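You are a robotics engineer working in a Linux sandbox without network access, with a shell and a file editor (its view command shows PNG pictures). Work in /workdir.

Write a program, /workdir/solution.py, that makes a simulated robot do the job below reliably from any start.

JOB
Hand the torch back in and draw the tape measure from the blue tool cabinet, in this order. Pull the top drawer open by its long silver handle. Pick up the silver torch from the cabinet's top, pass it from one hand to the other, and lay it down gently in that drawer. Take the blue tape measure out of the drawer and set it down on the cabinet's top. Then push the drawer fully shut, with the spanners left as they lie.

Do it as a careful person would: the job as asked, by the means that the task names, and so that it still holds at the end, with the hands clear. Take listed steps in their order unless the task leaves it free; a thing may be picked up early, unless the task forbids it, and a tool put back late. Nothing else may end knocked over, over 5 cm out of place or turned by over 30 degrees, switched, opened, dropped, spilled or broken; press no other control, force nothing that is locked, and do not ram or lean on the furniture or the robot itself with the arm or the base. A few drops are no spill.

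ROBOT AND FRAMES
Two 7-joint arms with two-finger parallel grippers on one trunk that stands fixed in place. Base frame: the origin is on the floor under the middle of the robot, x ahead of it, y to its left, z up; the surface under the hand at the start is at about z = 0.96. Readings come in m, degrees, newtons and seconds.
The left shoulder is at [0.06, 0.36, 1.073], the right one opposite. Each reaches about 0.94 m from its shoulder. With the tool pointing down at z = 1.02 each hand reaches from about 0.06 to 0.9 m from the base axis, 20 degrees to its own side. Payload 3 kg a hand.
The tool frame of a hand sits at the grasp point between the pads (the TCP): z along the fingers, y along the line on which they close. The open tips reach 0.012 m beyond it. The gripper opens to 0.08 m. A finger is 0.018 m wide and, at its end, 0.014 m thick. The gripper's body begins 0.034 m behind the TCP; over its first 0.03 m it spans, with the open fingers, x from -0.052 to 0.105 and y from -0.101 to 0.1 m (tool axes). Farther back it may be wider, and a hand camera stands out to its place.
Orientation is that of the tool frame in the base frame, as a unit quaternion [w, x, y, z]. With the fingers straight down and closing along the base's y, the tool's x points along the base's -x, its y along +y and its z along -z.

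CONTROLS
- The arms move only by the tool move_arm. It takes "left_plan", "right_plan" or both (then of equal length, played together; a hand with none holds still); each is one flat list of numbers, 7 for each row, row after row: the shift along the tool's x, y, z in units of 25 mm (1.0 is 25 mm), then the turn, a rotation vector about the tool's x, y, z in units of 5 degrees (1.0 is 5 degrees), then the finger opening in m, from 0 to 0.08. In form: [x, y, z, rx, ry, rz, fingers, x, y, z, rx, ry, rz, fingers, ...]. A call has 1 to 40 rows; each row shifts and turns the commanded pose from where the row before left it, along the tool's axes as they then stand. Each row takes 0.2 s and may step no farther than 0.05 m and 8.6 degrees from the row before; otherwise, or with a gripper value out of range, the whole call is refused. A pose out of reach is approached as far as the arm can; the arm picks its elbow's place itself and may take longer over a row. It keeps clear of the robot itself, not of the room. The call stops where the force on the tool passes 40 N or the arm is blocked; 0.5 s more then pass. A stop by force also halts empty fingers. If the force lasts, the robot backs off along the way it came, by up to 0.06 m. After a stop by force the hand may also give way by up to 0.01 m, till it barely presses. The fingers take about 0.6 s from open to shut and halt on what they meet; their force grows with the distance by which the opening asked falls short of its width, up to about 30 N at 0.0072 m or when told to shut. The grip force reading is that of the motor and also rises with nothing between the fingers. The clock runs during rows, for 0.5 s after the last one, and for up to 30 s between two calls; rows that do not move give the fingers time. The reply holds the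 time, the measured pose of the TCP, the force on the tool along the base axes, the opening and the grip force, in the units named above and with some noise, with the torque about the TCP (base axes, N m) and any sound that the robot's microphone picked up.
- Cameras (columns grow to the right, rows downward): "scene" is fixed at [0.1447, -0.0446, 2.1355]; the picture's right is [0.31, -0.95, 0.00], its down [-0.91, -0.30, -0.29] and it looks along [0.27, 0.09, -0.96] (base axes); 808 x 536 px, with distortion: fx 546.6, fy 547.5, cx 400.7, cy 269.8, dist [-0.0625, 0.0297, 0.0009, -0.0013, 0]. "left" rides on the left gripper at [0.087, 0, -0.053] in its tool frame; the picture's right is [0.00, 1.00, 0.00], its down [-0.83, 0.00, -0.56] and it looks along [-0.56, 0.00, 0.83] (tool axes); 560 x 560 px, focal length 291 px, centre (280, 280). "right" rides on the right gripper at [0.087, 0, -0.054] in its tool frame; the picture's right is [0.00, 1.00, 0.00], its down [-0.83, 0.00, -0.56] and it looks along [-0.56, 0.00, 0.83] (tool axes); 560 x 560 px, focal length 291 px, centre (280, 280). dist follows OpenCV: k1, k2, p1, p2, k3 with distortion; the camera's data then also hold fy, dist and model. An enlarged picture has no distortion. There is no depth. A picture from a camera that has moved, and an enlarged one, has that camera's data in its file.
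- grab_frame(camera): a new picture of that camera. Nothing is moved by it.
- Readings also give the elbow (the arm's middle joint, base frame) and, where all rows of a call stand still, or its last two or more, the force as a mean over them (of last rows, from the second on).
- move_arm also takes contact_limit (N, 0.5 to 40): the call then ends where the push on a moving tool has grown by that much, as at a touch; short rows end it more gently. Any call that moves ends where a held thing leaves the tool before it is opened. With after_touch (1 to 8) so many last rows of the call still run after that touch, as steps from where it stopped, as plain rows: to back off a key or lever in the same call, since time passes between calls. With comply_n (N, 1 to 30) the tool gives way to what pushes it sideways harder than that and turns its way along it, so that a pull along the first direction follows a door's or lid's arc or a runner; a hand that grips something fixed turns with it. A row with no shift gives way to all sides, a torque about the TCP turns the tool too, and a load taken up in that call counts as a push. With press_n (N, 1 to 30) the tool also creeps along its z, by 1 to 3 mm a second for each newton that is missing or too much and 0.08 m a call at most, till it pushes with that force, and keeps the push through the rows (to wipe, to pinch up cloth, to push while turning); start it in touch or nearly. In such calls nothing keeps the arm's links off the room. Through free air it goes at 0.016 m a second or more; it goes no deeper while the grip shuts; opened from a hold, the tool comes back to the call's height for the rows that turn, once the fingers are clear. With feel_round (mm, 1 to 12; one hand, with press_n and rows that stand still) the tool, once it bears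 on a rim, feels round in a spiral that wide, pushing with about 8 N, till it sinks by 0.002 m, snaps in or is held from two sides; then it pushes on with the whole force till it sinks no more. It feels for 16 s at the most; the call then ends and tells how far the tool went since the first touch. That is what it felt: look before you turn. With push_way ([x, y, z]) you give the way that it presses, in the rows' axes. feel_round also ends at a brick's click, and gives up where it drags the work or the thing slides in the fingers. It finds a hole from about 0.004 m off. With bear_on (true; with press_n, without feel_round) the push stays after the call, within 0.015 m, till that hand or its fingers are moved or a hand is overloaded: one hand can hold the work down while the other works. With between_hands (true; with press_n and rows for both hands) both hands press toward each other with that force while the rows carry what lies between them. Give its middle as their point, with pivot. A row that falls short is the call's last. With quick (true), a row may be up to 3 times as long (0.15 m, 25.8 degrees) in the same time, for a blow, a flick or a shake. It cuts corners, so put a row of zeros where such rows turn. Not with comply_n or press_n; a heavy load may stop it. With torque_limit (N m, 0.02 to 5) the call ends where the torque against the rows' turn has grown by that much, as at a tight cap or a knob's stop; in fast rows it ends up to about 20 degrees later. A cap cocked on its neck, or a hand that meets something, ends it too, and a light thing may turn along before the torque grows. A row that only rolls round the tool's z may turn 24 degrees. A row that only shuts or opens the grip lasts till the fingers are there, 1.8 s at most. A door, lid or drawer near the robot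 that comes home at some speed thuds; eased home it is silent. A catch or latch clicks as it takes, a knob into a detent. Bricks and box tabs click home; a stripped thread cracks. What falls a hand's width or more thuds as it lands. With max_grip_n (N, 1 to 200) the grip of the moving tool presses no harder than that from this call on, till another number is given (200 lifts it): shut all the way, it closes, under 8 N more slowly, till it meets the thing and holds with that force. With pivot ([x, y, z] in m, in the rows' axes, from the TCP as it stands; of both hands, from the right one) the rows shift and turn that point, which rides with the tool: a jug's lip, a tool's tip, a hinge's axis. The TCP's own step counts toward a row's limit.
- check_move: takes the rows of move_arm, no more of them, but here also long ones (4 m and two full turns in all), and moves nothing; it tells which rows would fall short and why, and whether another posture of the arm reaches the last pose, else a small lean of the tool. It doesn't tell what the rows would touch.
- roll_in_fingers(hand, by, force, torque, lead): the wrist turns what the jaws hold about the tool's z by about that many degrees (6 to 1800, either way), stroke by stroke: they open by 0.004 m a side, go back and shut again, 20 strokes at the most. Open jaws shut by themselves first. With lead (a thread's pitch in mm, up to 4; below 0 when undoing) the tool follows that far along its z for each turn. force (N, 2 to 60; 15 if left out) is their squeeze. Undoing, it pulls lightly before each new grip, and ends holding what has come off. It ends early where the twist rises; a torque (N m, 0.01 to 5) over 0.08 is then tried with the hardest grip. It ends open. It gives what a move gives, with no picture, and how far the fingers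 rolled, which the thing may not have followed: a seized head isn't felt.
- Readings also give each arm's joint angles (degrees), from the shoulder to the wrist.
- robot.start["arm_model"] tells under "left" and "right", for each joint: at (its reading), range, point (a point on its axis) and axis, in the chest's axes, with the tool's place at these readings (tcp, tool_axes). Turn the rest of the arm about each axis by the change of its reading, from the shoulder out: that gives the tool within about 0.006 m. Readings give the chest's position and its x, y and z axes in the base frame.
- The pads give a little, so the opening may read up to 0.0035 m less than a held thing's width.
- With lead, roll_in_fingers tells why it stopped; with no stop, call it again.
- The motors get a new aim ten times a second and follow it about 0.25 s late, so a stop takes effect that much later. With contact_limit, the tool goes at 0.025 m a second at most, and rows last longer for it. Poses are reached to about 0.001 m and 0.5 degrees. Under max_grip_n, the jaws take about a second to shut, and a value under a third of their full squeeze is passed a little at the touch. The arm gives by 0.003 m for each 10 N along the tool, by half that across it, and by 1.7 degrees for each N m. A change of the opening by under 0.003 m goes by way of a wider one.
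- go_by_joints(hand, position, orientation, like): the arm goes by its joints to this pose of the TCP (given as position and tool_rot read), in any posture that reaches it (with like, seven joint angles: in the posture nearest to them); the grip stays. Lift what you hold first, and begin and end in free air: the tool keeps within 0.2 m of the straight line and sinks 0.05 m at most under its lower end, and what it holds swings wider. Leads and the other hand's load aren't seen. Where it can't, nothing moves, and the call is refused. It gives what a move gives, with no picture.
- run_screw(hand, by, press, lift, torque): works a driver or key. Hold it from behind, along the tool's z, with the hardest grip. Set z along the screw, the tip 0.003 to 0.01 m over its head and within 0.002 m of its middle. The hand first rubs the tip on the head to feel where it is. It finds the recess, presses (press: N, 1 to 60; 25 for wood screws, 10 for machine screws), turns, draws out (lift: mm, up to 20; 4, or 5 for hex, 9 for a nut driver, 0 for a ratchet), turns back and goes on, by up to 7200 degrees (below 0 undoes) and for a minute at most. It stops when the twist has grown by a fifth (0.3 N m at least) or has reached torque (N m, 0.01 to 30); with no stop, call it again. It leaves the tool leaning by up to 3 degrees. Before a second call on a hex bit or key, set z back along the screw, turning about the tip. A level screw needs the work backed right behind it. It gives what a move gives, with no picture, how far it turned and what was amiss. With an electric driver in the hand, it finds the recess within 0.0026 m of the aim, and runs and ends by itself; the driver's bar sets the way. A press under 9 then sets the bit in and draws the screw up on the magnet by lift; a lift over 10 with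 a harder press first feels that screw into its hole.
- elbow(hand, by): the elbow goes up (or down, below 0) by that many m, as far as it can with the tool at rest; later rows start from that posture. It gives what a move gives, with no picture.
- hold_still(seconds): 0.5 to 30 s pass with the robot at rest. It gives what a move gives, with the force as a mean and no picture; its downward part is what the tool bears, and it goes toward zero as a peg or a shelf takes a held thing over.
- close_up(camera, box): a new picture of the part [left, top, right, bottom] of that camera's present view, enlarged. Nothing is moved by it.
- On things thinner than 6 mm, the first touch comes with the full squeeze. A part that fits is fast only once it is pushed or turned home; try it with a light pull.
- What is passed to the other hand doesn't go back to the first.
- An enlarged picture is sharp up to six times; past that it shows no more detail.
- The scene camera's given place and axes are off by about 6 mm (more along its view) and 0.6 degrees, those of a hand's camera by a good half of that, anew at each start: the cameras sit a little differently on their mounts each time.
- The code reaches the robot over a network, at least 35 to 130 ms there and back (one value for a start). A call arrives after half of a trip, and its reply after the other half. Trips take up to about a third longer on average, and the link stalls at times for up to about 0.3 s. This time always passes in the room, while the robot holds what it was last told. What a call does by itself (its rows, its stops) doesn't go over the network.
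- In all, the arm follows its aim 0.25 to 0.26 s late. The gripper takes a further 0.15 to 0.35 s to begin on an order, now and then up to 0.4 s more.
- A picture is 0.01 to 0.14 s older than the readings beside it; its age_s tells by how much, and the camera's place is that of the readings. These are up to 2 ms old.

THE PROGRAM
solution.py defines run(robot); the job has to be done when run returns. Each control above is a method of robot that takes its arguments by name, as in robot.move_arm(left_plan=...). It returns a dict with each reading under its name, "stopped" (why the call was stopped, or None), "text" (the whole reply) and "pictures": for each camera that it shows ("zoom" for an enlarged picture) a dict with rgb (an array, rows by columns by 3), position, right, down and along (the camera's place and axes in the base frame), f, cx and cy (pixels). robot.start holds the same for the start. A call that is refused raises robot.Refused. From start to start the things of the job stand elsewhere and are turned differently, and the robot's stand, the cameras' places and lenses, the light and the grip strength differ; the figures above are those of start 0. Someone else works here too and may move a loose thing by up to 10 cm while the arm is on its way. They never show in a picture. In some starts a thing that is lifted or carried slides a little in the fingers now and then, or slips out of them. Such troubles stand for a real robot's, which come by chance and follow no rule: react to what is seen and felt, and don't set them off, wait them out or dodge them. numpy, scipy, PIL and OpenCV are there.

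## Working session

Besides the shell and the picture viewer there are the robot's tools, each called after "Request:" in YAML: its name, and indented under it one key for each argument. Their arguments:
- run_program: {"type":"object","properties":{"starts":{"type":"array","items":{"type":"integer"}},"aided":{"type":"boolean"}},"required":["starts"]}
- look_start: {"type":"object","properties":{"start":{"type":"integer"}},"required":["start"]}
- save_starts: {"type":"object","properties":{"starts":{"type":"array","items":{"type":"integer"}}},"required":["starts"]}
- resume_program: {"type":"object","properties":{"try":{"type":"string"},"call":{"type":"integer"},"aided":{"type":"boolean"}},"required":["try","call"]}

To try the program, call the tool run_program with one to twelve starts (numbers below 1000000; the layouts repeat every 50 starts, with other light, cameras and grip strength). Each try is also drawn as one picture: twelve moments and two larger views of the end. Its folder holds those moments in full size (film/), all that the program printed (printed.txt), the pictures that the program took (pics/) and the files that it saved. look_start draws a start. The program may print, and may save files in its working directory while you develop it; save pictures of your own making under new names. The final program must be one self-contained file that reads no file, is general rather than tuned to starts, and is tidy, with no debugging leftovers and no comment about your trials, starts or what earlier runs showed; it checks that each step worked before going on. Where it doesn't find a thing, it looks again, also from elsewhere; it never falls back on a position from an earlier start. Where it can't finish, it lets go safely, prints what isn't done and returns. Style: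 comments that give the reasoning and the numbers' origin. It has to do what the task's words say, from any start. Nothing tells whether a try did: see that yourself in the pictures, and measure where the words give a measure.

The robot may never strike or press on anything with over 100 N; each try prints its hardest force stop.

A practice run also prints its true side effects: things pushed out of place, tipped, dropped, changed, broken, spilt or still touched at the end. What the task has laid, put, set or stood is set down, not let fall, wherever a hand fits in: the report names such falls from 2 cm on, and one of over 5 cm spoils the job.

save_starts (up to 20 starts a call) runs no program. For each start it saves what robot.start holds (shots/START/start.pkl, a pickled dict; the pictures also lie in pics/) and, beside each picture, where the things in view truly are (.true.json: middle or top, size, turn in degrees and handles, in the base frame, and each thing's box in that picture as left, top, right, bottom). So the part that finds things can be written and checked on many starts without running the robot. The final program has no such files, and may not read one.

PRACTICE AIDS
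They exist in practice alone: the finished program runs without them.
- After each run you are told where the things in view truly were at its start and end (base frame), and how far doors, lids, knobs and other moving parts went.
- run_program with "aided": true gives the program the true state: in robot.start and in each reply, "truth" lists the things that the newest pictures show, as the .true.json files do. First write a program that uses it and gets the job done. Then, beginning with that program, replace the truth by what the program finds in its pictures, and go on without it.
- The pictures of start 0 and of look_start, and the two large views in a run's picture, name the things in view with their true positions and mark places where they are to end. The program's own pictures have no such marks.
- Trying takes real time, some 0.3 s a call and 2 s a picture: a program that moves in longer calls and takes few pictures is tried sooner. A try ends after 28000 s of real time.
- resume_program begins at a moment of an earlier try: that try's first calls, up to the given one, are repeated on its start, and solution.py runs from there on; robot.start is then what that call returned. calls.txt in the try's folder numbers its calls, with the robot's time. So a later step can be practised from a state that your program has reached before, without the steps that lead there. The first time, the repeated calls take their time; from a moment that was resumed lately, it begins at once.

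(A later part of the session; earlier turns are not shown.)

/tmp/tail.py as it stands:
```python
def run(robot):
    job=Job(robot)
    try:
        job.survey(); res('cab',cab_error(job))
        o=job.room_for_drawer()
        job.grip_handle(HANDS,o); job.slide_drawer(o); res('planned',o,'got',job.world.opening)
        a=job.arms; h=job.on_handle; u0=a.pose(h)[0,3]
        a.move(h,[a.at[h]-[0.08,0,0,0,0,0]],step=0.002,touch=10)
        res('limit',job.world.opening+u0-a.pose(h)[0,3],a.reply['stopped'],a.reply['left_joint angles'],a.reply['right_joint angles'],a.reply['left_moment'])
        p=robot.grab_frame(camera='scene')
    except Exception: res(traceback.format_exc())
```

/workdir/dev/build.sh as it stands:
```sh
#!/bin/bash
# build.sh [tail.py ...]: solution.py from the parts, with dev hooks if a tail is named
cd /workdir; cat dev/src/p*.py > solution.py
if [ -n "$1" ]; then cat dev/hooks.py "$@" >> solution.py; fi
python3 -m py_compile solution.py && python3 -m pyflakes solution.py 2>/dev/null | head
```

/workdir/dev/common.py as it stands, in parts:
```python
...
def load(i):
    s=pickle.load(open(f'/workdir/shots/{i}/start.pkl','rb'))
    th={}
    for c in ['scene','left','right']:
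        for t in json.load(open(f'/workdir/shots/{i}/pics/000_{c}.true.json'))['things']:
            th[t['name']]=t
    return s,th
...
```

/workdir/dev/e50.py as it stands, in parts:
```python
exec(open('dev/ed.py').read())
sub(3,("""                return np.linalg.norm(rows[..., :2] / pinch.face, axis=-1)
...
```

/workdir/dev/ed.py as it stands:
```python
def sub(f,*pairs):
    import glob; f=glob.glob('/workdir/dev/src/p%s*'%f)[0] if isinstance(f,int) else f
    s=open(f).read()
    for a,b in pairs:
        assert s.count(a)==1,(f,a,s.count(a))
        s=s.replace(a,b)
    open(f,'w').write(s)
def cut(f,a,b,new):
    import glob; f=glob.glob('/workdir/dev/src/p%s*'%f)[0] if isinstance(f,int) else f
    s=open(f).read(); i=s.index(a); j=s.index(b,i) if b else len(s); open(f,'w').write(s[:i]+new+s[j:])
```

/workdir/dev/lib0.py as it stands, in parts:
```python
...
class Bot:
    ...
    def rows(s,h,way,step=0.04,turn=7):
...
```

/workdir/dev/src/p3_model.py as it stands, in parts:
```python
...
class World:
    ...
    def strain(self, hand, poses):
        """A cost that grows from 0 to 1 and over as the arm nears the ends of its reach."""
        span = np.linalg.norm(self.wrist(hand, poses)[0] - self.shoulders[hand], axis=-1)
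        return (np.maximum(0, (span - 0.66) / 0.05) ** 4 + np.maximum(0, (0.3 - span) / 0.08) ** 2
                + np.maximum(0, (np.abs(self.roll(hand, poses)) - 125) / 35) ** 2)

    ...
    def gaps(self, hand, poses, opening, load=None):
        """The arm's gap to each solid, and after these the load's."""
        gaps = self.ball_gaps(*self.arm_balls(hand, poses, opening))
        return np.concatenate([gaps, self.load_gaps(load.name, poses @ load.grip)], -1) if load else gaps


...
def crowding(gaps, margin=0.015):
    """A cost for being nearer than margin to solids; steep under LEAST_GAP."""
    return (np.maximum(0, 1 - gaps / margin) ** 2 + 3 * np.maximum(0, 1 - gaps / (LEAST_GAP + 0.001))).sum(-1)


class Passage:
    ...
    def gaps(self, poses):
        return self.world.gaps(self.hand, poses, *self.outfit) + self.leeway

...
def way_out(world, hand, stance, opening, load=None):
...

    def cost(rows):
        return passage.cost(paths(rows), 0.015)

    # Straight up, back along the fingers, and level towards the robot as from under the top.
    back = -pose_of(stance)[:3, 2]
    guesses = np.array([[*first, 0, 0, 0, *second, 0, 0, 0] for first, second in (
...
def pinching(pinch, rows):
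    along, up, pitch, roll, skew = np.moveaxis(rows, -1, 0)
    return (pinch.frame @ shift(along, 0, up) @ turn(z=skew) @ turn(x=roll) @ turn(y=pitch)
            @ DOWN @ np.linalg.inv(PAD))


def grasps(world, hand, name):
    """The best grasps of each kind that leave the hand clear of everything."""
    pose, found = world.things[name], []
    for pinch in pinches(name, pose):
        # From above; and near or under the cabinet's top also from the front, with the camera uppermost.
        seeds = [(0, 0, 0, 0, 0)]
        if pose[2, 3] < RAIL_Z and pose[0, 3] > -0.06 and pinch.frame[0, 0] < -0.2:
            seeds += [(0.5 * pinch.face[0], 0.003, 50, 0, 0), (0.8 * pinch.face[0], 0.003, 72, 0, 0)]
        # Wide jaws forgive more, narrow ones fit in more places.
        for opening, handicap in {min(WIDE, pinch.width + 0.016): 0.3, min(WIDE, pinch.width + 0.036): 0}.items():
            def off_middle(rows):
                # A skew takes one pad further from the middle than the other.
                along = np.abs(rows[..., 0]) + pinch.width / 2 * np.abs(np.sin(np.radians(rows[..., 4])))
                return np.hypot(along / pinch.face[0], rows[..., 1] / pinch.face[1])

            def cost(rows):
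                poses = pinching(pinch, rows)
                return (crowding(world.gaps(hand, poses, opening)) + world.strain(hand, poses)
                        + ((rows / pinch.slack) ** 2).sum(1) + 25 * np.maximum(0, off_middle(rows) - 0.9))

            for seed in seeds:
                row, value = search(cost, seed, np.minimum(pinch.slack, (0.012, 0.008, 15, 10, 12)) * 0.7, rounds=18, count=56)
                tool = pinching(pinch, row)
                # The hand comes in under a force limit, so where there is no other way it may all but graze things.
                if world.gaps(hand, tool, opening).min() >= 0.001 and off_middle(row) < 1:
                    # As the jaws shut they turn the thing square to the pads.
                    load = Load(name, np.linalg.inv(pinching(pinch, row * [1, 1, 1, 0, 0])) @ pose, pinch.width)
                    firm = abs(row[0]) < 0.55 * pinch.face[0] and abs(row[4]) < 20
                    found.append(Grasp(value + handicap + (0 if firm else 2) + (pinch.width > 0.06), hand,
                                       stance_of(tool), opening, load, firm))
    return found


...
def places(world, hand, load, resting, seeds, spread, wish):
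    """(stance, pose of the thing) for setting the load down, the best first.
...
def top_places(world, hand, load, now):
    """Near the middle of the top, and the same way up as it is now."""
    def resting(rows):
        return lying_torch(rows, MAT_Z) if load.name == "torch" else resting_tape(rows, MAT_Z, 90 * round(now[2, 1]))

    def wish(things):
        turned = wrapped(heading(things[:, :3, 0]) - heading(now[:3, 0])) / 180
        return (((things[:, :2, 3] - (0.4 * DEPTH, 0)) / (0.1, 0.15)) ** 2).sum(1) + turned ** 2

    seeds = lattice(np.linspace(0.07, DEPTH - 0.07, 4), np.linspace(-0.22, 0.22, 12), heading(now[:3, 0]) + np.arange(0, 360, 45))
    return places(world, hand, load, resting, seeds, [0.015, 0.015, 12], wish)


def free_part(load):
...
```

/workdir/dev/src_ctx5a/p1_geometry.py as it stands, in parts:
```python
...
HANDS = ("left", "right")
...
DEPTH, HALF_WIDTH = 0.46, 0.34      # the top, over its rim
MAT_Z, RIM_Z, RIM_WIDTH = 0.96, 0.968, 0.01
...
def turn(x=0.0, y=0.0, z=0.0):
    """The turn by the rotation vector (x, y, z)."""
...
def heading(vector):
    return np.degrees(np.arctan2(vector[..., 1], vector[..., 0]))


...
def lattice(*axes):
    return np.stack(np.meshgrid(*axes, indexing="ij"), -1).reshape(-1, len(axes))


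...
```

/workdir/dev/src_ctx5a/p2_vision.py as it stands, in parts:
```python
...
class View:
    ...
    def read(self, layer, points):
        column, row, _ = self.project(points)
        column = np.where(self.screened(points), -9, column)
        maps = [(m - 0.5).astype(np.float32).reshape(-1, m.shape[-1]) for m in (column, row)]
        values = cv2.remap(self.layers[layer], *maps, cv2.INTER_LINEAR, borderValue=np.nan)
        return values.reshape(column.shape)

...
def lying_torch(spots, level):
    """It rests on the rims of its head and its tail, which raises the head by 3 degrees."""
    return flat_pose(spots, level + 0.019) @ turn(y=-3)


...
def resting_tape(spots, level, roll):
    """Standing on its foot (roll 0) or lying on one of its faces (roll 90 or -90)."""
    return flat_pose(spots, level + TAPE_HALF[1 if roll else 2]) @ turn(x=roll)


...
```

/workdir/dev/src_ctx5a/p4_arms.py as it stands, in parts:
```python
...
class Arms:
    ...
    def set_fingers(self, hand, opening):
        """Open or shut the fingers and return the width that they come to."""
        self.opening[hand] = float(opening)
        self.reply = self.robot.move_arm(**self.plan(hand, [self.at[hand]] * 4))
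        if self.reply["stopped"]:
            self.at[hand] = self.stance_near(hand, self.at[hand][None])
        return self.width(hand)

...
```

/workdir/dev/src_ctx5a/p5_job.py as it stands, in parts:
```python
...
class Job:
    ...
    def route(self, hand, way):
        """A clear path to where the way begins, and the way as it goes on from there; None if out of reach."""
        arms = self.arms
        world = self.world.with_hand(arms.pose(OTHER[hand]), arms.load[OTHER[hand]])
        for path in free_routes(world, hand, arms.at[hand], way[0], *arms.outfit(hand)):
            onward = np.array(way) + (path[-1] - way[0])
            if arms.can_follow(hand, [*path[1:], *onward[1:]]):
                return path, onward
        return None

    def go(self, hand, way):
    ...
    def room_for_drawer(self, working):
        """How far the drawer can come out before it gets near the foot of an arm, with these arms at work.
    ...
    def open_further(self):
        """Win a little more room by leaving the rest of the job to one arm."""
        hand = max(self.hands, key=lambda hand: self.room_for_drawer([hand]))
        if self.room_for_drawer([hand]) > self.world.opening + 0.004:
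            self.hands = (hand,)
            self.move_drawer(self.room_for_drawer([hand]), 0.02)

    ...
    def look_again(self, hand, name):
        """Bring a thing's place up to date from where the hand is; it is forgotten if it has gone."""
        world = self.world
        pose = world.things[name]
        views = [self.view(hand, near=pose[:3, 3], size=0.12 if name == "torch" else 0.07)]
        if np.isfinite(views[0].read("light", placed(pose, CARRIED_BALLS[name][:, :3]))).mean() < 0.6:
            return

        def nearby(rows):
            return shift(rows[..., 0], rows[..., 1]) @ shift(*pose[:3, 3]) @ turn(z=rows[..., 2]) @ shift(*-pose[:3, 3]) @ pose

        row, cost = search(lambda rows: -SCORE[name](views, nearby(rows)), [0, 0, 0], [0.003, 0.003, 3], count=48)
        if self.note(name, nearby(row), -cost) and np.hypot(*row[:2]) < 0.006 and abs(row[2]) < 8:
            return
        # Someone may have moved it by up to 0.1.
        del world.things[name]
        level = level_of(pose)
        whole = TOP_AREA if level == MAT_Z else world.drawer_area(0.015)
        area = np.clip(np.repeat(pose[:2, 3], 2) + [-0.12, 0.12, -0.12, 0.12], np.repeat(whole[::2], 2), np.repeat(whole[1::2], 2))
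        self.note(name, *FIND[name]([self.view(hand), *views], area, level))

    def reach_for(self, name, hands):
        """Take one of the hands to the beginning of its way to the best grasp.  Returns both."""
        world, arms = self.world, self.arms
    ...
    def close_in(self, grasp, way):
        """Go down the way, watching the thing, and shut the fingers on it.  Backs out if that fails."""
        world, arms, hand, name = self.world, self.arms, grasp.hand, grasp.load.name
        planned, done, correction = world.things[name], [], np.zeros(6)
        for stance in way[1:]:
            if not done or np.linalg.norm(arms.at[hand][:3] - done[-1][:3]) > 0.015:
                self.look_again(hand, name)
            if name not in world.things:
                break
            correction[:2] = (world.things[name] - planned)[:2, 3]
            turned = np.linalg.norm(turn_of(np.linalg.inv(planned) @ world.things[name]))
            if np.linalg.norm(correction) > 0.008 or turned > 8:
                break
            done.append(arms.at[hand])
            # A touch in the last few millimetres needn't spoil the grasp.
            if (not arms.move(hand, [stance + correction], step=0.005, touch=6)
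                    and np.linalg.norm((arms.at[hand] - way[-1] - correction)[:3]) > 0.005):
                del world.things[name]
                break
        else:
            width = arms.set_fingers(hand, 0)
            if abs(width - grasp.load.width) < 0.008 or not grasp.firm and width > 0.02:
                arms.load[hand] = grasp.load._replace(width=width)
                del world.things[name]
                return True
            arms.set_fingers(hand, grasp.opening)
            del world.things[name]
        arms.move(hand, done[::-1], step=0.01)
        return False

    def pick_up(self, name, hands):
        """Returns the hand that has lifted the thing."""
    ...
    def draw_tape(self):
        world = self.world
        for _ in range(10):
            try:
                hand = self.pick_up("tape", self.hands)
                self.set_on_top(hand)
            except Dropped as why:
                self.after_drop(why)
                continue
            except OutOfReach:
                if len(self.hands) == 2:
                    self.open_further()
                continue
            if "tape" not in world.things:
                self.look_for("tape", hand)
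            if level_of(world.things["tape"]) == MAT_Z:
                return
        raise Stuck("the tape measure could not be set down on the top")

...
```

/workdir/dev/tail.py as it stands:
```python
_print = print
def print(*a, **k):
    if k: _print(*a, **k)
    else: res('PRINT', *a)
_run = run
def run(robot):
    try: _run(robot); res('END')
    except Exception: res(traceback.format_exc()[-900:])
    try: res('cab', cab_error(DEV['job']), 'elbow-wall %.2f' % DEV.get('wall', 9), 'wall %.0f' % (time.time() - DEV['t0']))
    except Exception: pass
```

```bash
cd /workdir; cat > dev/e51.py <<'E'
exec(open('dev/ed.py').read())
sub(3,("""            def off_middle(rows):
                # A skew takes one pad further from the middle than the other.
                along = np.abs(rows[..., 0]) + pinch.width / 2 * np.abs(np.sin(np.radians(rows[..., 4])))
                return np.hypot(along / pinch.face[0], rows[..., 1] / pinch.face[1])

            def cost(rows):
                poses = pinching(pinch, rows)
                return (crowding(world.gaps(hand, poses, opening)) + world.strain(hand, poses)
                        + ((rows / pinch.slack) ** 2).sum(1) + 25 * np.maximum(0, off_middle(rows) - 0.9))
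""","""            def cost(rows):
                poses = pinching(pinch, rows)
                return (crowding(world.gaps(hand, poses, opening)) + world.strain(hand, poses)
                        + ((rows / pinch.slack) ** 2).sum(1) + 25 * np.maximum(0, np.hypot(*off_middle(pinch, rows)) - 0.9))
"""),
("""                if world.gaps(hand, tool, opening).min() >= 0.001 and off_middle(row) < 1:
""","""                if world.gaps(hand, tool, opening).min() >= 0.001 and np.hypot(*off_middle(pinch, row)) < 1:
"""),
("""firm = abs(row[0]) < 0.55 * pinch.face[0] and abs(row[4]) < 20""","""firm = off_middle(pinch, row)[0] < 0.65 and abs(row[4]) < 20"""),
("""def grasps(world, hand, name):
""","""def off_middle(pinch, rows):
    \"\"\"How far the pads are along and up the face, as shares of it.  A skew takes one of them further.\"\"\"
    along = np.abs(rows[..., 0]) + pinch.width / 2 * np.abs(np.sin(np.radians(rows[..., 4])))
    return along / pinch.face[0], rows[..., 1] / pinch.face[1]


def grasps(world, hand, name):
"""),
("""        return lying_torch(rows, MAT_Z) if load.name == "torch" else resting_tape(rows, MAT_Z, 90 * round(now[2, 1]))
""","""        if load.name == "torch":
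            return lying_torch(rows[:, :3], MAT_Z) @ turn(x=rows[:, 3])
        return resting_tape(rows[:, :3], MAT_Z, 90 * round(now[2, 1]))
"""),
("""    seeds = lattice(np.linspace(0.07, DEPTH - 0.07, 4), np.linspace(-0.22, 0.22, 12), heading(now[:3, 0]) + np.arange(0, 360, 45))
    return places(world, hand, load, resting, seeds, [0.015, 0.015, 12], wish)
""","""    seeds = lattice(np.linspace(0.07, DEPTH - 0.07, 4), np.linspace(-0.22, 0.22, 12),
                    heading(now[:3, 0]) + np.arange(0, 360, 45), [0])
    return places(world, hand, load, resting, seeds, [0.015, 0.015, 12, 15], wish)
"""))
sub(5,("""            width = arms.set_fingers(hand, 0)
            if abs(width - grasp.load.width) < 0.008 or not grasp.firm and width > 0.02:
                arms.load[hand] = grasp.load._replace(width=width)
                del world.things[name]
                return True
            arms.set_fingers(hand, grasp.opening)
            del world.things[name]
""","""            del world.things[name]
            # At first only a little past its width: jaws that miss an edge would drive the thing away.
            excess = arms.set_fingers(hand, grasp.load.width - 0.011) - grasp.load.width
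            if excess > -0.008 and (excess < 0.008 or not grasp.firm):
                arms.load[hand] = grasp.load._replace(width=arms.set_fingers(hand, 0))
                return True
            arms.set_fingers(hand, grasp.opening)
"""),
("""        world = self.world
        for _ in range(10):
            try:
                hand = self.pick_up("tape", self.hands)
""","""        world = self.world
        if "tape" not in world.things or not any(grasp.firm for hand in HANDS for grasp in grasps(world, hand, "tape")):
            self.open_further()
        for _ in range(10):
            try:
                hand = self.pick_up("tape", self.hands)
"""),
("""                if len(self.hands) == 2:
                    self.open_further()
""","""                self.open_further()
"""),
("""        if self.room_for_drawer([hand]) > self.world.opening + 0.004:
""","""        if len(self.hands) > 1 and self.room_for_drawer([hand]) > self.world.opening + 0.004:
"""))
E
python3 dev/e51.py; dev/build.sh dev/tail.py
```

```text
(no output)
```

Request:
run_program:
  starts: [50,100,150,108,158,77,127,85]
  aided: true

```text
start 50: the program ran to its end; ended at 335 s after 162 calls; force stops 0; side effects: none; picture: runs/033_start50/film.png
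truly, at the start (base frame, m): top tool cabinet drawer middle [0.571, 0.01, 0.872], slid to 0.0 (shut 0.0, open 0.375); torch middle [0.739, 0.178, 0.982], turned -106.0 degrees; tool cabinet top top [0.67, 0.01, 0.96], turned -90.0 degrees; oil can middle [0.57, -0.23, 1.053], turned -80.0 degrees; measuring jug middle [0.8, -0.23, 1.032], turned -60.0 degrees
truly, at the end (base frame, m): top tool cabinet drawer middle [0.571, 0.01, 0.872], slid to 0.0003 (shut 0.0, open 0.375); torch middle [0.612, 0.103, 0.872], turned 17.0 degrees; tape measure middle [0.623, 0.009, 0.993], turned 68.0 degrees; tool cabinet top top [0.67, 0.01, 0.96], turned -90.0 degrees; polisher switch middle [0.465, -0.67, 0.933], turned to 0.0 degrees (shut 0.0, open 90.0)
truly, parts that move: top tool cabinet drawer slides from 0 (shut) to 375 (open) mm: 0 at the start, 0 to 287.2 on the way, 0.3 at the end; polisher switch turns from 0 (shut) to 90 (open) degrees: 0 at the start, 0 to 0 on the way, 0 at the end; second tool cabinet drawer slides from 0 (shut) to 375 (open) mm: 0 at the start, 0 to 0 on the way, 0 at the end; third tool cabinet drawer slides from 0 (shut) to 375 (open) mm: 0 at the start, 0 to 0 on the way, 0 at the end; fourth tool cabinet drawer slides from 0 (shut) to 375 (open) mm: 0 at the start, 0 to 0 on the way, 0 at the end; vice screw bar turns from 0 (shut) to 200 (open) degrees: 0 at the start, 0 to 0 on the way, 0 at the end; vice jaw slides from 0 (shut) to 80 (open) mm: 0 at the start, 0 to 0 on the way, 0 at the end

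start 100: the program ran to its end; ended at 328 s after 160 calls; force stops 0; side effects: none; picture: runs/033_start100/film.png
truly, at the start (base frame, m): top tool cabinet drawer middle [0.571, 0.01, 0.872], slid to 0.0 (shut 0.0, open 0.375); torch middle [0.739, 0.178, 0.982], turned -106.0 degrees; tool cabinet top top [0.67, 0.01, 0.96], turned -90.0 degrees; oil can middle [0.57, -0.23, 1.053], turned -80.0 degrees; measuring jug middle [0.8, -0.23, 1.032], turned -60.0 degrees
truly, at the end (base frame, m): top tool cabinet drawer middle [0.571, 0.01, 0.872], slid to -0.0 (shut 0.0, open 0.375); torch middle [0.614, 0.108, 0.872], turned 19.0 degrees; tape measure middle [0.626, 0.014, 0.993], turned 57.0 degrees; tool cabinet top top [0.67, 0.01, 0.96], turned -90.0 degrees; polisher switch middle [0.465, -0.67, 0.933], turned to 0.0 degrees (shut 0.0, open 90.0)
truly, parts that move: top tool cabinet drawer slides from 0 (shut) to 375 (open) mm: 0 at the start, 0 to 287.6 on the way, -0 at the end; second tool cabinet drawer slides from 0 (shut) to 375 (open) mm: 0 at the start, 0 to 0 on the way, 0 at the end; third tool cabinet drawer slides from 0 (shut) to 375 (open) mm: 0 at the start, 0 to 0 on the way, 0 at the end; fourth tool cabinet drawer slides from 0 (shut) to 375 (open) mm: 0 at the start, 0 to 0 on the way, 0 at the end; vice screw bar turns from 0 (shut) to 200 (open) degrees: 0 at the start, 0 to 0 on the way, 0 at the end; vice jaw slides from 0 (shut) to 80 (open) mm: 0 at the start, 0 to 0 on the way, 0 at the end; polisher switch turns from 0 (shut) to 90 (open) degrees: 0 at the start, 0 to 0 on the way, 0 at the end

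start 150: the program ran to its end; ended at 334 s after 169 calls; force stops 0; side effects: none; picture: runs/033_start150/film.png
truly, at the start (base frame, m): top tool cabinet drawer middle [0.571, 0.01, 0.872], slid to 0.0 (shut 0.0, open 0.375); torch middle [0.739, 0.178, 0.982], turned -106.0 degrees; tool cabinet top top [0.67, 0.01, 0.96], turned -90.0 degrees; oil can middle [0.57, -0.23, 1.053], turned -80.0 degrees; measuring jug middle [0.8, -0.23, 1.032], turned -60.0 degrees
truly, at the end (base frame, m): top tool cabinet drawer middle [0.571, 0.01, 0.872], slid to -0.0 (shut 0.0, open 0.375); torch middle [0.608, 0.104, 0.874], turned 25.0 degrees; tape measure middle [0.623, 0.011, 0.993], turned 61.0 degrees; tool cabinet top top [0.67, 0.01, 0.96], turned -90.0 degrees; polisher switch middle [0.465, -0.67, 0.933], turned to 0.0 degrees (shut 0.0, open 90.0)
truly, parts that move: top tool cabinet drawer slides from 0 (shut) to 375 (open) mm: 0 at the start, 0 to 286.7 on the way, -0 at the end; polisher switch turns from 0 (shut) to 90 (open) degrees: 0 at the start, 0 to 0 on the way, 0 at the end; second tool cabinet drawer slides from 0 (shut) to 375 (open) mm: 0 at the start, 0 to 0 on the way, 0 at the end; third tool cabinet drawer slides from 0 (shut) to 375 (open) mm: 0 at the start, 0 to 0 on the way, 0 at the end; fourth tool cabinet drawer slides from 0 (shut) to 375 (open) mm: 0 at the start, 0 to 0 on the way, 0 at the end; vice jaw slides from 0 (shut) to 80 (open) mm: 0 at the start, 0 to 0 on the way, 0 at the end; vice screw bar turns from 0 (shut) to 200 (open) degrees: 0 at the start, 0 to 0 on the way, 0 at the end

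start 108: the program ran to its end; ended at 331 s after 160 calls; force stops 0; side effects: none; picture: runs/033_start108/film.png
truly, at the start (base frame, m): top tool cabinet drawer middle [0.571, 0.06, 0.872], slid to -0.0 (shut 0.0, open 0.375); torch middle [0.764, 0.035, 0.982], turned -119.0 degrees; tool cabinet top top [0.67, 0.06, 0.96], turned -90.0 degrees; oil can middle [0.57, -0.178, 1.053], turned -80.0 degrees; measuring jug middle [0.8, -0.18, 1.032], turned -60.0 degrees
truly, at the end (base frame, m): top tool cabinet drawer middle [0.571, 0.06, 0.872], slid to -0.0 (shut 0.0, open 0.375); torch middle [0.613, 0.139, 0.871], turned 10.0 degrees; tape measure middle [0.619, 0.06, 0.993], turned 59.0 degrees; tool cabinet top top [0.67, 0.06, 0.96], turned -90.0 degrees; polisher switch middle [0.465, -0.62, 0.933], turned to 0.0 degrees (shut 0.0, open 90.0)
truly, parts that move: top tool cabinet drawer slides from 0 (shut) to 375 (open) mm: -0 at the start, -0 to 281.8 on the way, -0 at the end; polisher switch turns from 0 (shut) to 90 (open) degrees: 0 at the start, 0 to 0 on the way, 0 at the end

start 158: the program ran to its end; ended at 320 s after 150 calls; force stops 0; side effects: none; picture: runs/033_start158/film.png
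truly, at the start (base frame, m): top tool cabinet drawer middle [0.571, 0.06, 0.872], slid to -0.0 (shut 0.0, open 0.375); torch middle [0.764, 0.035, 0.982], turned -119.0 degrees; tool cabinet top top [0.67, 0.06, 0.96], turned -90.0 degrees; oil can middle [0.57, -0.178, 1.053], turned -80.0 degrees; measuring jug middle [0.8, -0.18, 1.032], turned -60.0 degrees
truly, at the end (base frame, m): top tool cabinet drawer middle [0.571, 0.06, 0.872], slid to -0.0 (shut 0.0, open 0.375); torch middle [0.633, 0.13, 0.871], turned 158.0 degrees; tape measure middle [0.616, 0.057, 0.993], turned 60.0 degrees; tool cabinet top top [0.67, 0.06, 0.96], turned -90.0 degrees; polisher switch middle [0.465, -0.62, 0.933], turned to 0.0 degrees (shut 0.0, open 90.0)
truly, parts that move: top tool cabinet drawer slides from 0 (shut) to 375 (open) mm: -0 at the start, -0 to 278.4 on the way, -0 at the end; polisher switch turns from 0 (shut) to 90 (open) degrees: 0 at the start, 0 to 0 on the way, 0 at the end

start 77: the program ran to its end; ended at 344 s after 165 calls; force stops 0; side effects: none; picture: runs/033_start77/film.png
truly, at the start (base frame, m): top tool cabinet drawer middle [0.571, 0.01, 0.872], slid to 0.0 (shut 0.0, open 0.375); torch middle [0.568, 0.257, 0.982], turned 101.0 degrees; tool cabinet top top [0.67, 0.01, 0.96], turned -90.0 degrees; oil can middle [0.631, -0.18, 1.053], turned -80.0 degrees; measuring jug middle [0.8, -0.23, 1.032], turned -60.0 degrees
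truly, at the end (base frame, m): top tool cabinet drawer middle [0.571, 0.01, 0.872], slid to 0.0 (shut 0.0, open 0.375); torch middle [0.624, -0.079, 0.872], turned -12.0 degrees; tape measure middle [0.623, 0.011, 0.993], turned -1.0 degrees; tool cabinet top top [0.67, 0.01, 0.96], turned -90.0 degrees; polisher switch middle [0.465, -0.67, 0.933], turned to 0.0 degrees (shut 0.0, open 90.0)
truly, parts that move: top tool cabinet drawer slides from 0 (shut) to 375 (open) mm: 0 at the start, 0 to 289.6 on the way, 0 at the end; polisher switch turns from 0 (shut) to 90 (open) degrees: 0 at the start, 0 to 0 on the way, 0 at the end; second tool cabinet drawer slides from 0 (shut) to 375 (open) mm: 0 at the start, 0 to 0 on the way, 0 at the end; third tool cabinet drawer slides from 0 (shut) to 375 (open) mm: 0 at the start, 0 to 0 on the way, 0 at the end; fourth tool cabinet drawer slides from 0 (shut) to 375 (open) mm: 0 at the start, 0 to 0 on the way, 0 at the end; vice jaw slides from 0 (shut) to 80 (open) mm: 0 at the start, 0 to 0 on the way, 0 at the end

start 127: the program ran to its end; ended at 333 s after 162 calls; force stops 0; side effects: none; picture: runs/033_start127/film.png
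truly, at the start (base frame, m): top tool cabinet drawer middle [0.571, 0.01, 0.872], slid to 0.0 (shut 0.0, open 0.375); torch middle [0.568, 0.257, 0.982], turned 101.0 degrees; tool cabinet top top [0.67, 0.01, 0.96], turned -90.0 degrees; oil can middle [0.631, -0.18, 1.053], turned -80.0 degrees; measuring jug middle [0.8, -0.23, 1.032], turned -60.0 degrees
truly, at the end (base frame, m): top tool cabinet drawer middle [0.571, 0.01, 0.872], slid to -0.0 (shut 0.0, open 0.375); torch middle [0.617, -0.072, 0.872], turned -15.0 degrees; tape measure middle [0.627, 0.01, 0.993], turned 11.0 degrees; tool cabinet top top [0.67, 0.01, 0.96], turned -90.0 degrees; polisher switch middle [0.465, -0.67, 0.933], turned to 0.0 degrees (shut 0.0, open 90.0)
truly, parts that move: top tool cabinet drawer slides from 0 (shut) to 375 (open) mm: 0 at the start, 0 to 291.3 on the way, -0 at the end; polisher switch turns from 0 (shut) to 90 (open) degrees: 0 at the start, 0 to 0 on the way, 0 at the end; vice screw bar turns from 0 (shut) to 200 (open) degrees: 0 at the start, 0 to 0 on the way, 0 at the end; vice jaw slides from 0 (shut) to 80 (open) mm: 0 at the start, 0 to 0 on the way, 0 at the end

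start 85: the program ran to its end; ended at 292 s after 134 calls; force stops 0; side effects: none; picture: runs/033_start85/film.png
truly, at the start (base frame, m): top tool cabinet drawer middle [0.621, 0.01, 0.872], slid to 0.0 (shut 0.0, open 0.375); torch middle [0.776, 0.088, 0.982], turned -31.0 degrees; tool cabinet top top [0.72, 0.01, 0.96], turned -90.0 degrees; oil can middle [0.551, -0.18, 1.053], turned -80.0 degrees; measuring jug middle [0.85, -0.23, 1.032], turned -60.0 degrees
truly, at the end (base frame, m): top tool cabinet drawer middle [0.621, 0.01, 0.872], slid to -0.0 (shut 0.0, open 0.375); torch middle [0.702, -0.093, 0.869], turned 172.0 degrees; tape measure middle [0.673, 0.008, 0.993], turned -16.0 degrees; tool cabinet top top [0.72, 0.01, 0.96], turned -90.0 degrees; polisher switch middle [0.515, -0.67, 0.933], turned to 0.0 degrees (shut 0.0, open 90.0)
truly, parts that move: top tool cabinet drawer slides from 0 (shut) to 375 (open) mm: 0 at the start, 0 to 328.2 on the way, -0 at the end; polisher switch turns from 0 (shut) to 90 (open) degrees: 0 at the start, 0 to 0 on the way, 0 at the end
```

```bash
cd /workdir; dev/sm 33
```

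```text
== 033_start50
   open 0.279 depth 0.066 lat -0.082 yaw 78 err [-1. 1.]
== 033_start77
   open 0.278 depth 0.090 lat 0.101 yaw -7 err [3. 2.]
== 033_start85
   open 0.328 depth 0.040 lat 0.114 yaw -22 err [1. 1.]
   #82 inhand [-1.4 -2.7 11.5] yaw -5.8 tilt 75 M [-0.0
== 033_start100
   open 0.272 depth 0.073 lat -0.085 yaw 78 err [-1. 3.]
== 033_start108
   open 0.256 depth 0.024 lat -0.241 yaw 61 err [2. -1.]
   #96 t198 R n10 [-0.31 -0.161 0.916] [-0. -90. 90.] w0.0240 F [0.7, 3.6, -3.3] T10 STOP10: touch
   #130 t267 R n7 [-0.069 -0.245 0.891] [-10. -14. -36.] w0.0801 F [-0.2, 1.8, -0.3] T6 STOP7: touch
== 033_start127
   open 0.276 depth 0.092 lat 0.102 yaw -7 err [3. 5.]
== 033_start150
   open 0.274 depth 0.071 lat -0.083 yaw 78 err [-0. 1.]
== 033_start158
   open 0.249 depth 0.036 lat -0.245 yaw 61 err [-3. 1.]
   cab [4.26 0.05 0.09] elbow-wall 0.40 wall 231
```

Request:
run_program:
  starts: [62,63,65,66,67,68,69,70,71,72,73,74]
  aided: true

```text
start 62: the program ran to its end; ended at 250 s after 125 calls; force stops 0; side effects: none; picture: runs/034_start62/film.png
truly, at the start (base frame, m): top tool cabinet drawer middle [0.671, 0.06, 0.872], slid to 0.0 (shut 0.0, open 0.375); torch middle [0.737, 0.165, 0.982], turned 156.0 degrees; tool cabinet top top [0.77, 0.06, 0.96], turned -90.0 degrees; oil can middle [0.72, -0.13, 1.053], turned -80.0 degrees
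truly, at the end (base frame, m): top tool cabinet drawer middle [0.671, 0.06, 0.872], slid to -0.0 (shut 0.0, open 0.375); torch middle [0.766, 0.153, 0.872], turned 5.0 degrees; tape measure middle [0.721, 0.057, 0.993], turned 57.0 degrees; tool cabinet top top [0.77, 0.06, 0.96], turned -90.0 degrees; polisher switch middle [0.565, -0.62, 0.933], turned to 0.0 degrees (shut 0.0, open 90.0)
truly, parts that move: top tool cabinet drawer slides from 0 (shut) to 375 (open) mm: 0 at the start, 0 to 353.3 on the way, -0 at the end; polisher switch turns from 0 (shut) to 90 (open) degrees: 0 at the start, 0 to 0 on the way, 0 at the end

start 63: the program ran to its end; ended at 325 s after 180 calls; force stops 0; side effects: none; picture: runs/034_start63/film.png
truly, at the start (base frame, m): top tool cabinet drawer middle [0.671, 0.01, 0.872], slid to 0.0 (shut 0.0, open 0.375); torch middle [0.691, 0.266, 0.982], turned -37.0 degrees; tool cabinet top top [0.77, 0.01, 0.96], turned -90.0 degrees; oil can middle [0.601, -0.18, 1.053], turned -80.0 degrees; measuring jug middle [0.9, -0.23, 1.032], turned -60.0 degrees
truly, at the end (base frame, m): top tool cabinet drawer middle [0.671, 0.01, 0.872], slid to -0.0 (shut 0.0, open 0.375); torch middle [0.67, 0.1, 0.871], turned -13.0 degrees; tape measure middle [0.719, 0.003, 0.993], turned 166.0 degrees; tool cabinet top top [0.77, 0.01, 0.96], turned -90.0 degrees; polisher switch middle [0.565, -0.67, 0.933], turned to 0.0 degrees (shut 0.0, open 90.0)
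truly, parts that move: top tool cabinet drawer slides from 0 (shut) to 375 (open) mm: 0 at the start, 0 to 369 on the way, -0 at the end; polisher switch turns from 0 (shut) to 90 (open) degrees: 0 at the start, 0 to 0 on the way, 0 at the end; vice screw bar turns from 0 (shut) to 200 (open) degrees: 0 at the start, 0 to 0 on the way, 0 at the end; vice jaw slides from 0 (shut) to 80 (open) mm: 0 at the start, 0 to 0 on the way, 0 at the end

start 65: the program ran to its end; ended at 241 s after 123 calls; force stops 0; side effects: none; picture: runs/034_start65/film.png
truly, at the start (base frame, m): top tool cabinet drawer middle [0.621, -0.04, 0.872], slid to 0.0 (shut 0.0, open 0.375); torch middle [0.873, 0.17, 0.982], turned 115.0 degrees; tool cabinet top top [0.72, -0.04, 0.96], turned -90.0 degrees; oil can middle [0.67, -0.23, 1.053], turned -80.0 degrees; measuring jug middle [0.85, -0.28, 1.032], turned -60.0 degrees
truly, at the end (base frame, m): top tool cabinet drawer middle [0.621, -0.04, 0.872], slid to -0.0 (shut 0.0, open 0.375); torch middle [0.629, 0.063, 0.87], turned -179.0 degrees; tape measure middle [0.676, -0.038, 0.993], turned 68.0 degrees; tool cabinet top top [0.72, -0.04, 0.96], turned -90.0 degrees; polisher switch middle [0.515, -0.72, 0.933], turned to 0.0 degrees (shut 0.0, open 90.0)
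truly, parts that move: top tool cabinet drawer slides from 0 (shut) to 375 (open) mm: 0 at the start, 0 to 307.5 on the way, -0 at the end; vice screw bar turns from 0 (shut) to 200 (open) degrees: 0 at the start, 0 to 0 on the way, 0 at the end; vice jaw slides from 0 (shut) to 80 (open) mm: 0 at the start, 0 to 0 on the way, 0 at the end; polisher switch turns from 0 (shut) to 90 (open) degrees: 0 at the start, 0 to 0 on the way, 0 at the end

start 66: the program ran to its end; ended at 299 s after 156 calls; force stops 0; side effects: none; picture: runs/034_start66/film.png
truly, at the start (base frame, m): top tool cabinet drawer middle [0.621, 0.06, 0.872], slid to 0.0 (shut 0.0, open 0.375); torch middle [0.664, 0.2, 0.982], turned -144.0 degrees; tool cabinet top top [0.72, 0.06, 0.96], turned -90.0 degrees; oil can middle [0.62, -0.076, 1.053], turned -80.0 degrees; measuring jug middle [0.85, -0.18, 1.032], turned -60.0 degrees
truly, at the end (base frame, m): top tool cabinet drawer middle [0.621, 0.06, 0.872], slid to -0.0 (shut 0.0, open 0.375); torch middle [0.669, 0.142, 0.87], turned 2.0 degrees; tape measure middle [0.676, 0.135, 0.993], turned -171.0 degrees; tool cabinet top top [0.72, 0.06, 0.96], turned -90.0 degrees; polisher switch middle [0.515, -0.62, 0.933], turned to 0.0 degrees (shut 0.0, open 90.0)
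truly, parts that move: top tool cabinet drawer slides from 0 (shut) to 375 (open) mm: 0 at the start, 0 to 300.1 on the way, -0 at the end; polisher switch turns from 0 (shut) to 90 (open) degrees: 0 at the start, 0 to 0 on the way, 0 at the end; second tool cabinet drawer slides from 0 (shut) to 375 (open) mm: 0 at the start, 0 to 0 on the way, 0 at the end; third tool cabinet drawer slides from 0 (shut) to 375 (open) mm: 0 at the start, 0 to 0 on the way, 0 at the end; fourth tool cabinet drawer slides from 0 (shut) to 375 (open) mm: 0 at the start, 0 to 0 on the way, 0 at the end

start 67: the program ran to its end; ended at 275 s after 143 calls; force stops 0; side effects: none; picture: runs/034_start67/film.png
truly, at the start (base frame, m): torch middle [0.586, 0.09, 0.982], turned 35.0 degrees; tool cabinet top top [0.67, -0.04, 0.96], turned -90.0 degrees; oil can middle [0.57, -0.278, 1.053], turned -80.0 degrees; measuring jug middle [0.8, -0.28, 1.032], turned -60.0 degrees
truly, at the end (base frame, m): top tool cabinet drawer middle [0.571, -0.04, 0.872], slid to -0.0 (shut 0.0, open 0.375); tape measure middle [0.618, -0.031, 0.993], turned -87.0 degrees; tool cabinet top top [0.67, -0.04, 0.96], turned -90.0 degrees; polisher switch middle [0.465, -0.72, 0.933], turned to 0.0 degrees (shut 0.0, open 90.0)
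truly, parts that move: top tool cabinet drawer slides from 0 (shut) to 375 (open) mm: 0 at the start, 0 to 256 on the way, -0 at the end; polisher switch turns from 0 (shut) to 90 (open) degrees: 0 at the start, 0 to 0 on the way, 0 at the end; vice screw bar turns from 0 (shut) to 200 (open) degrees: 0 at the start, 0 to 0 on the way, 0 at the end; vice jaw slides from 0 (shut) to 80 (open) mm: 0 at the start, 0 to 0 on the way, 0 at the end

start 68: the program ran to its end; ended at 363 s after 189 calls; force stops 0; side effects: none; picture: runs/034_start68/film.png
truly, at the start (base frame, m): top tool cabinet drawer middle [0.621, 0.01, 0.872], slid to 0.0 (shut 0.0, open 0.375); torch middle [0.712, 0.138, 0.982], turned -24.0 degrees; tool cabinet top top [0.72, 0.01, 0.96], turned -90.0 degrees; oil can middle [0.62, -0.116, 1.053], turned -80.0 degrees; measuring jug middle [0.85, -0.23, 1.032], turned -60.0 degrees
truly, at the end (base frame, m): top tool cabinet drawer middle [0.621, 0.01, 0.872], slid to -0.0 (shut 0.0, open 0.375); torch middle [0.699, -0.082, 0.871], turned 166.0 degrees; tape measure middle [0.656, 0.091, 0.993], turned 134.0 degrees; tool cabinet top top [0.72, 0.01, 0.96], turned -90.0 degrees; polisher switch middle [0.515, -0.67, 0.933], turned to 0.0 degrees (shut 0.0, open 90.0)
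truly, parts that move: top tool cabinet drawer slides from 0 (shut) to 375 (open) mm: 0 at the start, 0 to 330.5 on the way, -0 at the end; polisher switch turns from 0 (shut) to 90 (open) degrees: 0 at the start, 0 to 0 on the way, 0 at the end; polisher mop turns from 0 (shut) to 360 (open) degrees: 0 at the start, 0 to 0 on the way, 0 at the end

start 69: the program ran to its end; ended at 308 s after 159 calls; force stops 0; side effects: none; picture: runs/034_start69/film.png
truly, at the start (base frame, m): top tool cabinet drawer middle [0.721, 0.11, 0.872], slid to 0.0 (shut 0.0, open 0.375); torch middle [0.889, 0.233, 0.982], turned -164.0 degrees; tool cabinet top top [0.82, 0.11, 0.96], turned -90.0 degrees; oil can middle [0.769, -0.08, 1.053], turned -80.0 degrees; measuring jug middle [0.95, -0.13, 1.032], turned -60.0 degrees
truly, at the end (base frame, m): top tool cabinet drawer middle [0.721, 0.11, 0.872], slid to -0.0 (shut 0.0, open 0.375); torch middle [0.729, 0.205, 0.872], turned -178.0 degrees; tape measure middle [0.773, 0.111, 0.993], turned -93.0 degrees; tool cabinet top top [0.82, 0.11, 0.96], turned -90.0 degrees; polisher switch middle [0.615, -0.57, 0.933], turned to 0.0 degrees (shut 0.0, open 90.0)
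truly, parts that move: top tool cabinet drawer slides from 0 (shut) to 375 (open) mm: 0 at the start, 0 to 369.6 on the way, -0 at the end; polisher switch turns from 0 (shut) to 90 (open) degrees: 0 at the start, 0 to 0 on the way, 0 at the end

start 70: the program ran to its end; ended at 256 s after 133 calls; force stops 0; side effects: none; picture: runs/034_start70/film.png
truly, at the start (base frame, m): top tool cabinet drawer middle [0.621, -0.04, 0.872], slid to 0.0 (shut 0.0, open 0.375); torch middle [0.603, 0.101, 0.982], turned 46.0 degrees; tool cabinet top top [0.72, -0.04, 0.96], turned -90.0 degrees; oil can middle [0.62, -0.19, 1.053], turned -80.0 degrees; measuring jug middle [0.85, -0.28, 1.032], turned -60.0 degrees
truly, at the end (base frame, m): top tool cabinet drawer middle [0.621, -0.04, 0.872], slid to -0.0 (shut 0.0, open 0.375); torch middle [0.68, 0.061, 0.872], turned 10.0 degrees; tape measure middle [0.673, -0.027, 0.993], turned -147.0 degrees; tool cabinet top top [0.72, -0.04, 0.96], turned -90.0 degrees; polisher switch middle [0.515, -0.72, 0.933], turned to 0.0 degrees (shut 0.0, open 90.0)
truly, parts that move: top tool cabinet drawer slides from 0 (shut) to 375 (open) mm: 0 at the start, 0 to 304.8 on the way, -0 at the end; vice screw bar turns from 0 (shut) to 200 (open) degrees: 0 at the start, 0 to 0 on the way, 0 at the end; polisher switch turns from 0 (shut) to 90 (open) degrees: 0 at the start, 0 to 0 on the way, 0 at the end

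start 71: the program ran to its end; ended at 259 s after 126 calls; force stops 0; side effects: none; picture: runs/034_start71/film.png
truly, at the start (base frame, m): top tool cabinet drawer middle [0.671, 0.06, 0.872], slid to 0.0 (shut 0.0, open 0.375); torch middle [0.65, 0.345, 0.982], turned -14.0 degrees; tool cabinet top top [0.77, 0.06, 0.96], turned -90.0 degrees; oil can middle [0.612, -0.13, 1.053], turned -80.0 degrees; measuring jug middle [0.9, -0.18, 1.032], turned -60.0 degrees
truly, at the end (base frame, m): top tool cabinet drawer middle [0.671, 0.06, 0.872], slid to -0.0 (shut 0.0, open 0.375); torch middle [0.77, 0.151, 0.872], turned 4.0 degrees; tape measure middle [0.724, 0.058, 0.993], turned -92.0 degrees; tool cabinet top top [0.77, 0.06, 0.96], turned -90.0 degrees; polisher switch middle [0.565, -0.62, 0.933], turned to 0.0 degrees (shut 0.0, open 90.0)
truly, parts that move: top tool cabinet drawer slides from 0 (shut) to 375 (open) mm: 0 at the start, 0 to 356.4 on the way, -0 at the end; vice jaw slides from 0 (shut) to 80 (open) mm: 0 at the start, 0 to 0 on the way, 0 at the end; polisher switch turns from 0 (shut) to 90 (open) degrees: 0 at the start, 0 to 0 on the way, 0 at the end

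start 72: the program ran to its end; ended at 249 s after 127 calls; force stops 0; side effects: none; picture: runs/034_start72/film.png
truly, at the start (base frame, m): top tool cabinet drawer middle [0.621, -0.04, 0.872], slid to 0.0 (shut 0.0, open 0.375); torch middle [0.796, 0.055, 0.982], turned -119.0 degrees; tool cabinet top top [0.72, -0.04, 0.96], turned -90.0 degrees; oil can middle [0.671, -0.23, 1.053], turned -80.0 degrees; measuring jug middle [0.85, -0.28, 1.032], turned -60.0 degrees
truly, at the end (base frame, m): top tool cabinet drawer middle [0.621, -0.04, 0.872], slid to -0.0 (shut 0.0, open 0.375); torch middle [0.624, 0.048, 0.872], turned -179.0 degrees; tape measure middle [0.671, -0.041, 0.993], turned 56.0 degrees; tool cabinet top top [0.72, -0.04, 0.96], turned -90.0 degrees; polisher switch middle [0.515, -0.72, 0.933], turned to 0.0 degrees (shut 0.0, open 90.0)
truly, parts that move: top tool cabinet drawer slides from 0 (shut) to 375 (open) mm: 0 at the start, 0 to 306 on the way, -0 at the end; polisher switch turns from 0 (shut) to 90 (open) degrees: 0 at the start, 0 to 0 on the way, 0 at the end; vice screw bar turns from 0 (shut) to 200 (open) degrees: 0 at the start, 0 to 0 on the way, 0 at the end; vice jaw slides from 0 (shut) to 80 (open) mm: 0 at the start, 0 to 0 on the way, 0 at the end

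start 73: the program ran to its end; ended at 263 s after 146 calls; force stops 0; side effects: none; picture: runs/034_start73/film.png
truly, at the start (base frame, m): torch middle [0.731, 0.157, 0.982], turned 168.0 degrees; tool cabinet top top [0.67, -0.04, 0.96], turned -90.0 degrees; oil can middle [0.501, -0.23, 1.053], turned -80.0 degrees; measuring jug middle [0.8, -0.28, 1.032], turned -60.0 degrees
truly, at the end (base frame, m): top tool cabinet drawer middle [0.571, -0.04, 0.872], slid to 0.0 (shut 0.0, open 0.375); torch middle [0.633, 0.066, 0.874], turned -170.0 degrees; tape measure middle [0.627, -0.036, 0.993], turned -166.0 degrees; tool cabinet top top [0.67, -0.04, 0.96], turned -90.0 degrees; polisher switch middle [0.465, -0.72, 0.933], turned to 0.0 degrees (shut 0.0, open 90.0)
truly, parts that move: top tool cabinet drawer slides from 0 (shut) to 375 (open) mm: 0 at the start, 0 to 259.8 on the way, 0 at the end; vice screw bar turns from 0 (shut) to 200 (open) degrees: 0 at the start, 0 to 0 on the way, 0 at the end; vice jaw slides from 0 (shut) to 80 (open) mm: 0 at the start, 0 to 0 on the way, 0 at the end; polisher switch turns from 0 (shut) to 90 (open) degrees: 0 at the start, 0 to 0 on the way, 0 at the end

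start 74: the program ran to its end; ended at 247 s after 126 calls; force stops 0; side effects: none; picture: runs/034_start74/film.png
truly, at the start (base frame, m): top tool cabinet drawer middle [0.621, -0.04, 0.872], slid to 0.0 (shut 0.0, open 0.375); torch middle [0.689, 0.064, 0.982], turned 33.0 degrees; tool cabinet top top [0.72, -0.04, 0.96], turned -90.0 degrees; oil can middle [0.62, -0.297, 1.053], turned -80.0 degrees; measuring jug middle [0.85, -0.28, 1.032], turned -60.0 degrees; second tool cabinet drawer middle [0.621, -0.04, 0.779], slid to 0.0 (shut 0.0, open 0.375)
truly, at the end (base frame, m): top tool cabinet drawer middle [0.621, -0.04, 0.872], slid to -0.0 (shut 0.0, open 0.375); torch middle [0.63, -0.142, 0.872], turned -171.0 degrees; tape measure middle [0.672, -0.044, 0.993], turned 82.0 degrees; tool cabinet top top [0.72, -0.04, 0.96], turned -90.0 degrees; polisher switch middle [0.515, -0.72, 0.933], turned to 0.0 degrees (shut 0.0, open 90.0)
truly, parts that move: top tool cabinet drawer slides from 0 (shut) to 375 (open) mm: 0 at the start, 0 to 304.4 on the way, -0 at the end; second tool cabinet drawer slides from 0 (shut) to 375 (open) mm: 0 at the start, 0 to 0 on the way, 0 at the end; polisher switch turns from 0 (shut) to 90 (open) degrees: 0 at the start, 0 to 0 on the way, 0 at the end; vice screw bar turns from 0 (shut) to 200 (open) degrees: 0 at the start, 0 to 0 on the way, 0 at the end
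```

```bash
cd /workdir; dev/sm 34
```

```text
== 034_start62
   open 0.354 depth -0.284 lat -0.245 yaw 66 err [-1. 0.]
== 034_start63
   open 0.370 depth -0.060 lat -0.073 yaw -130 err [-1. 2.]
   #102 SLIP L [0.171 0.014 1.095]
   #130 SLIP L [0.111 0.027 1.072]
== 034_start65
   open 0.308 depth -0.149 lat -0.239 yaw 48 err [0. 0.]
== 034_start66
   open 0.300 depth -0.025 lat -0.262 yaw -139 err [-3. 3.]
   #102 t192 L n20 [-0.077 -0.221 0.892] [-46. -43. 135.] w0.0716 F [-1.0, -0.4, -2.7] T8 STOP15: the arm was blocked
== 034_start67
   open 0.256 depth -0.191 lat 0.039 yaw -112 err [-2. -0.]
   #54 inhand [9.7 -1.5 29.9] yaw -1.5 tilt 37 M [-0.04
   #57 inhand [9. 0.5 29.5] yaw -23.4 tilt 69 M [-0.2, 
   #62 << slid True [0.166 0.096 1.004 137.76 23.047] true [0.167 0.101 1.008 139.287 69.]
   #71 inhand [0.4 0.1 -6.2] yaw 1.8 tilt 59 M [-0.02, 
   #87 inhand [-3.6 -3. 1.5] yaw 2.7 tilt 89 M [-0.1, -
== 034_start68
   open 0.331 depth 0.041 lat 0.091 yaw 171 err [-4. 1.]
   #97 inhand [-0.5 -4. 1.4] yaw -2.9 tilt 78 M [-0.08,
   #141 SLIP R [0.114 0.052 1.075]
   cab [2.95 14.07 -0.49] elbow-wall 0.23 wall 301
== 034_start69
   open 0.370 depth 0.007 lat -0.094 yaw -93 err [-0. 1.]
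== 034_start70
   open 0.305 depth -0.203 lat -0.081 yaw -169 err [-2. -0.]
== 034_start71
   open 0.356 depth -0.225 lat -0.258 yaw -88 err [1. -3.]
== 034_start72
   open 0.306 depth -0.036 lat -0.072 yaw 56 err [-2. -0.]
== 034_start73
   open 0.260 depth -0.187 lat -0.040 yaw -165 err [-1. 1.]
   #71 SLIP R [0.228 0.092 1.04]
== 034_start74
   open 0.305 depth -0.029 lat 0.076 yaw 82 err [2. 0.]
   #78 t147 R n6 [-0.143 -0.094 0.88] [-1. 5. -176.] w0.0284 F [-1.0, 0.2, -0.9] T5 STOP3: touch
```

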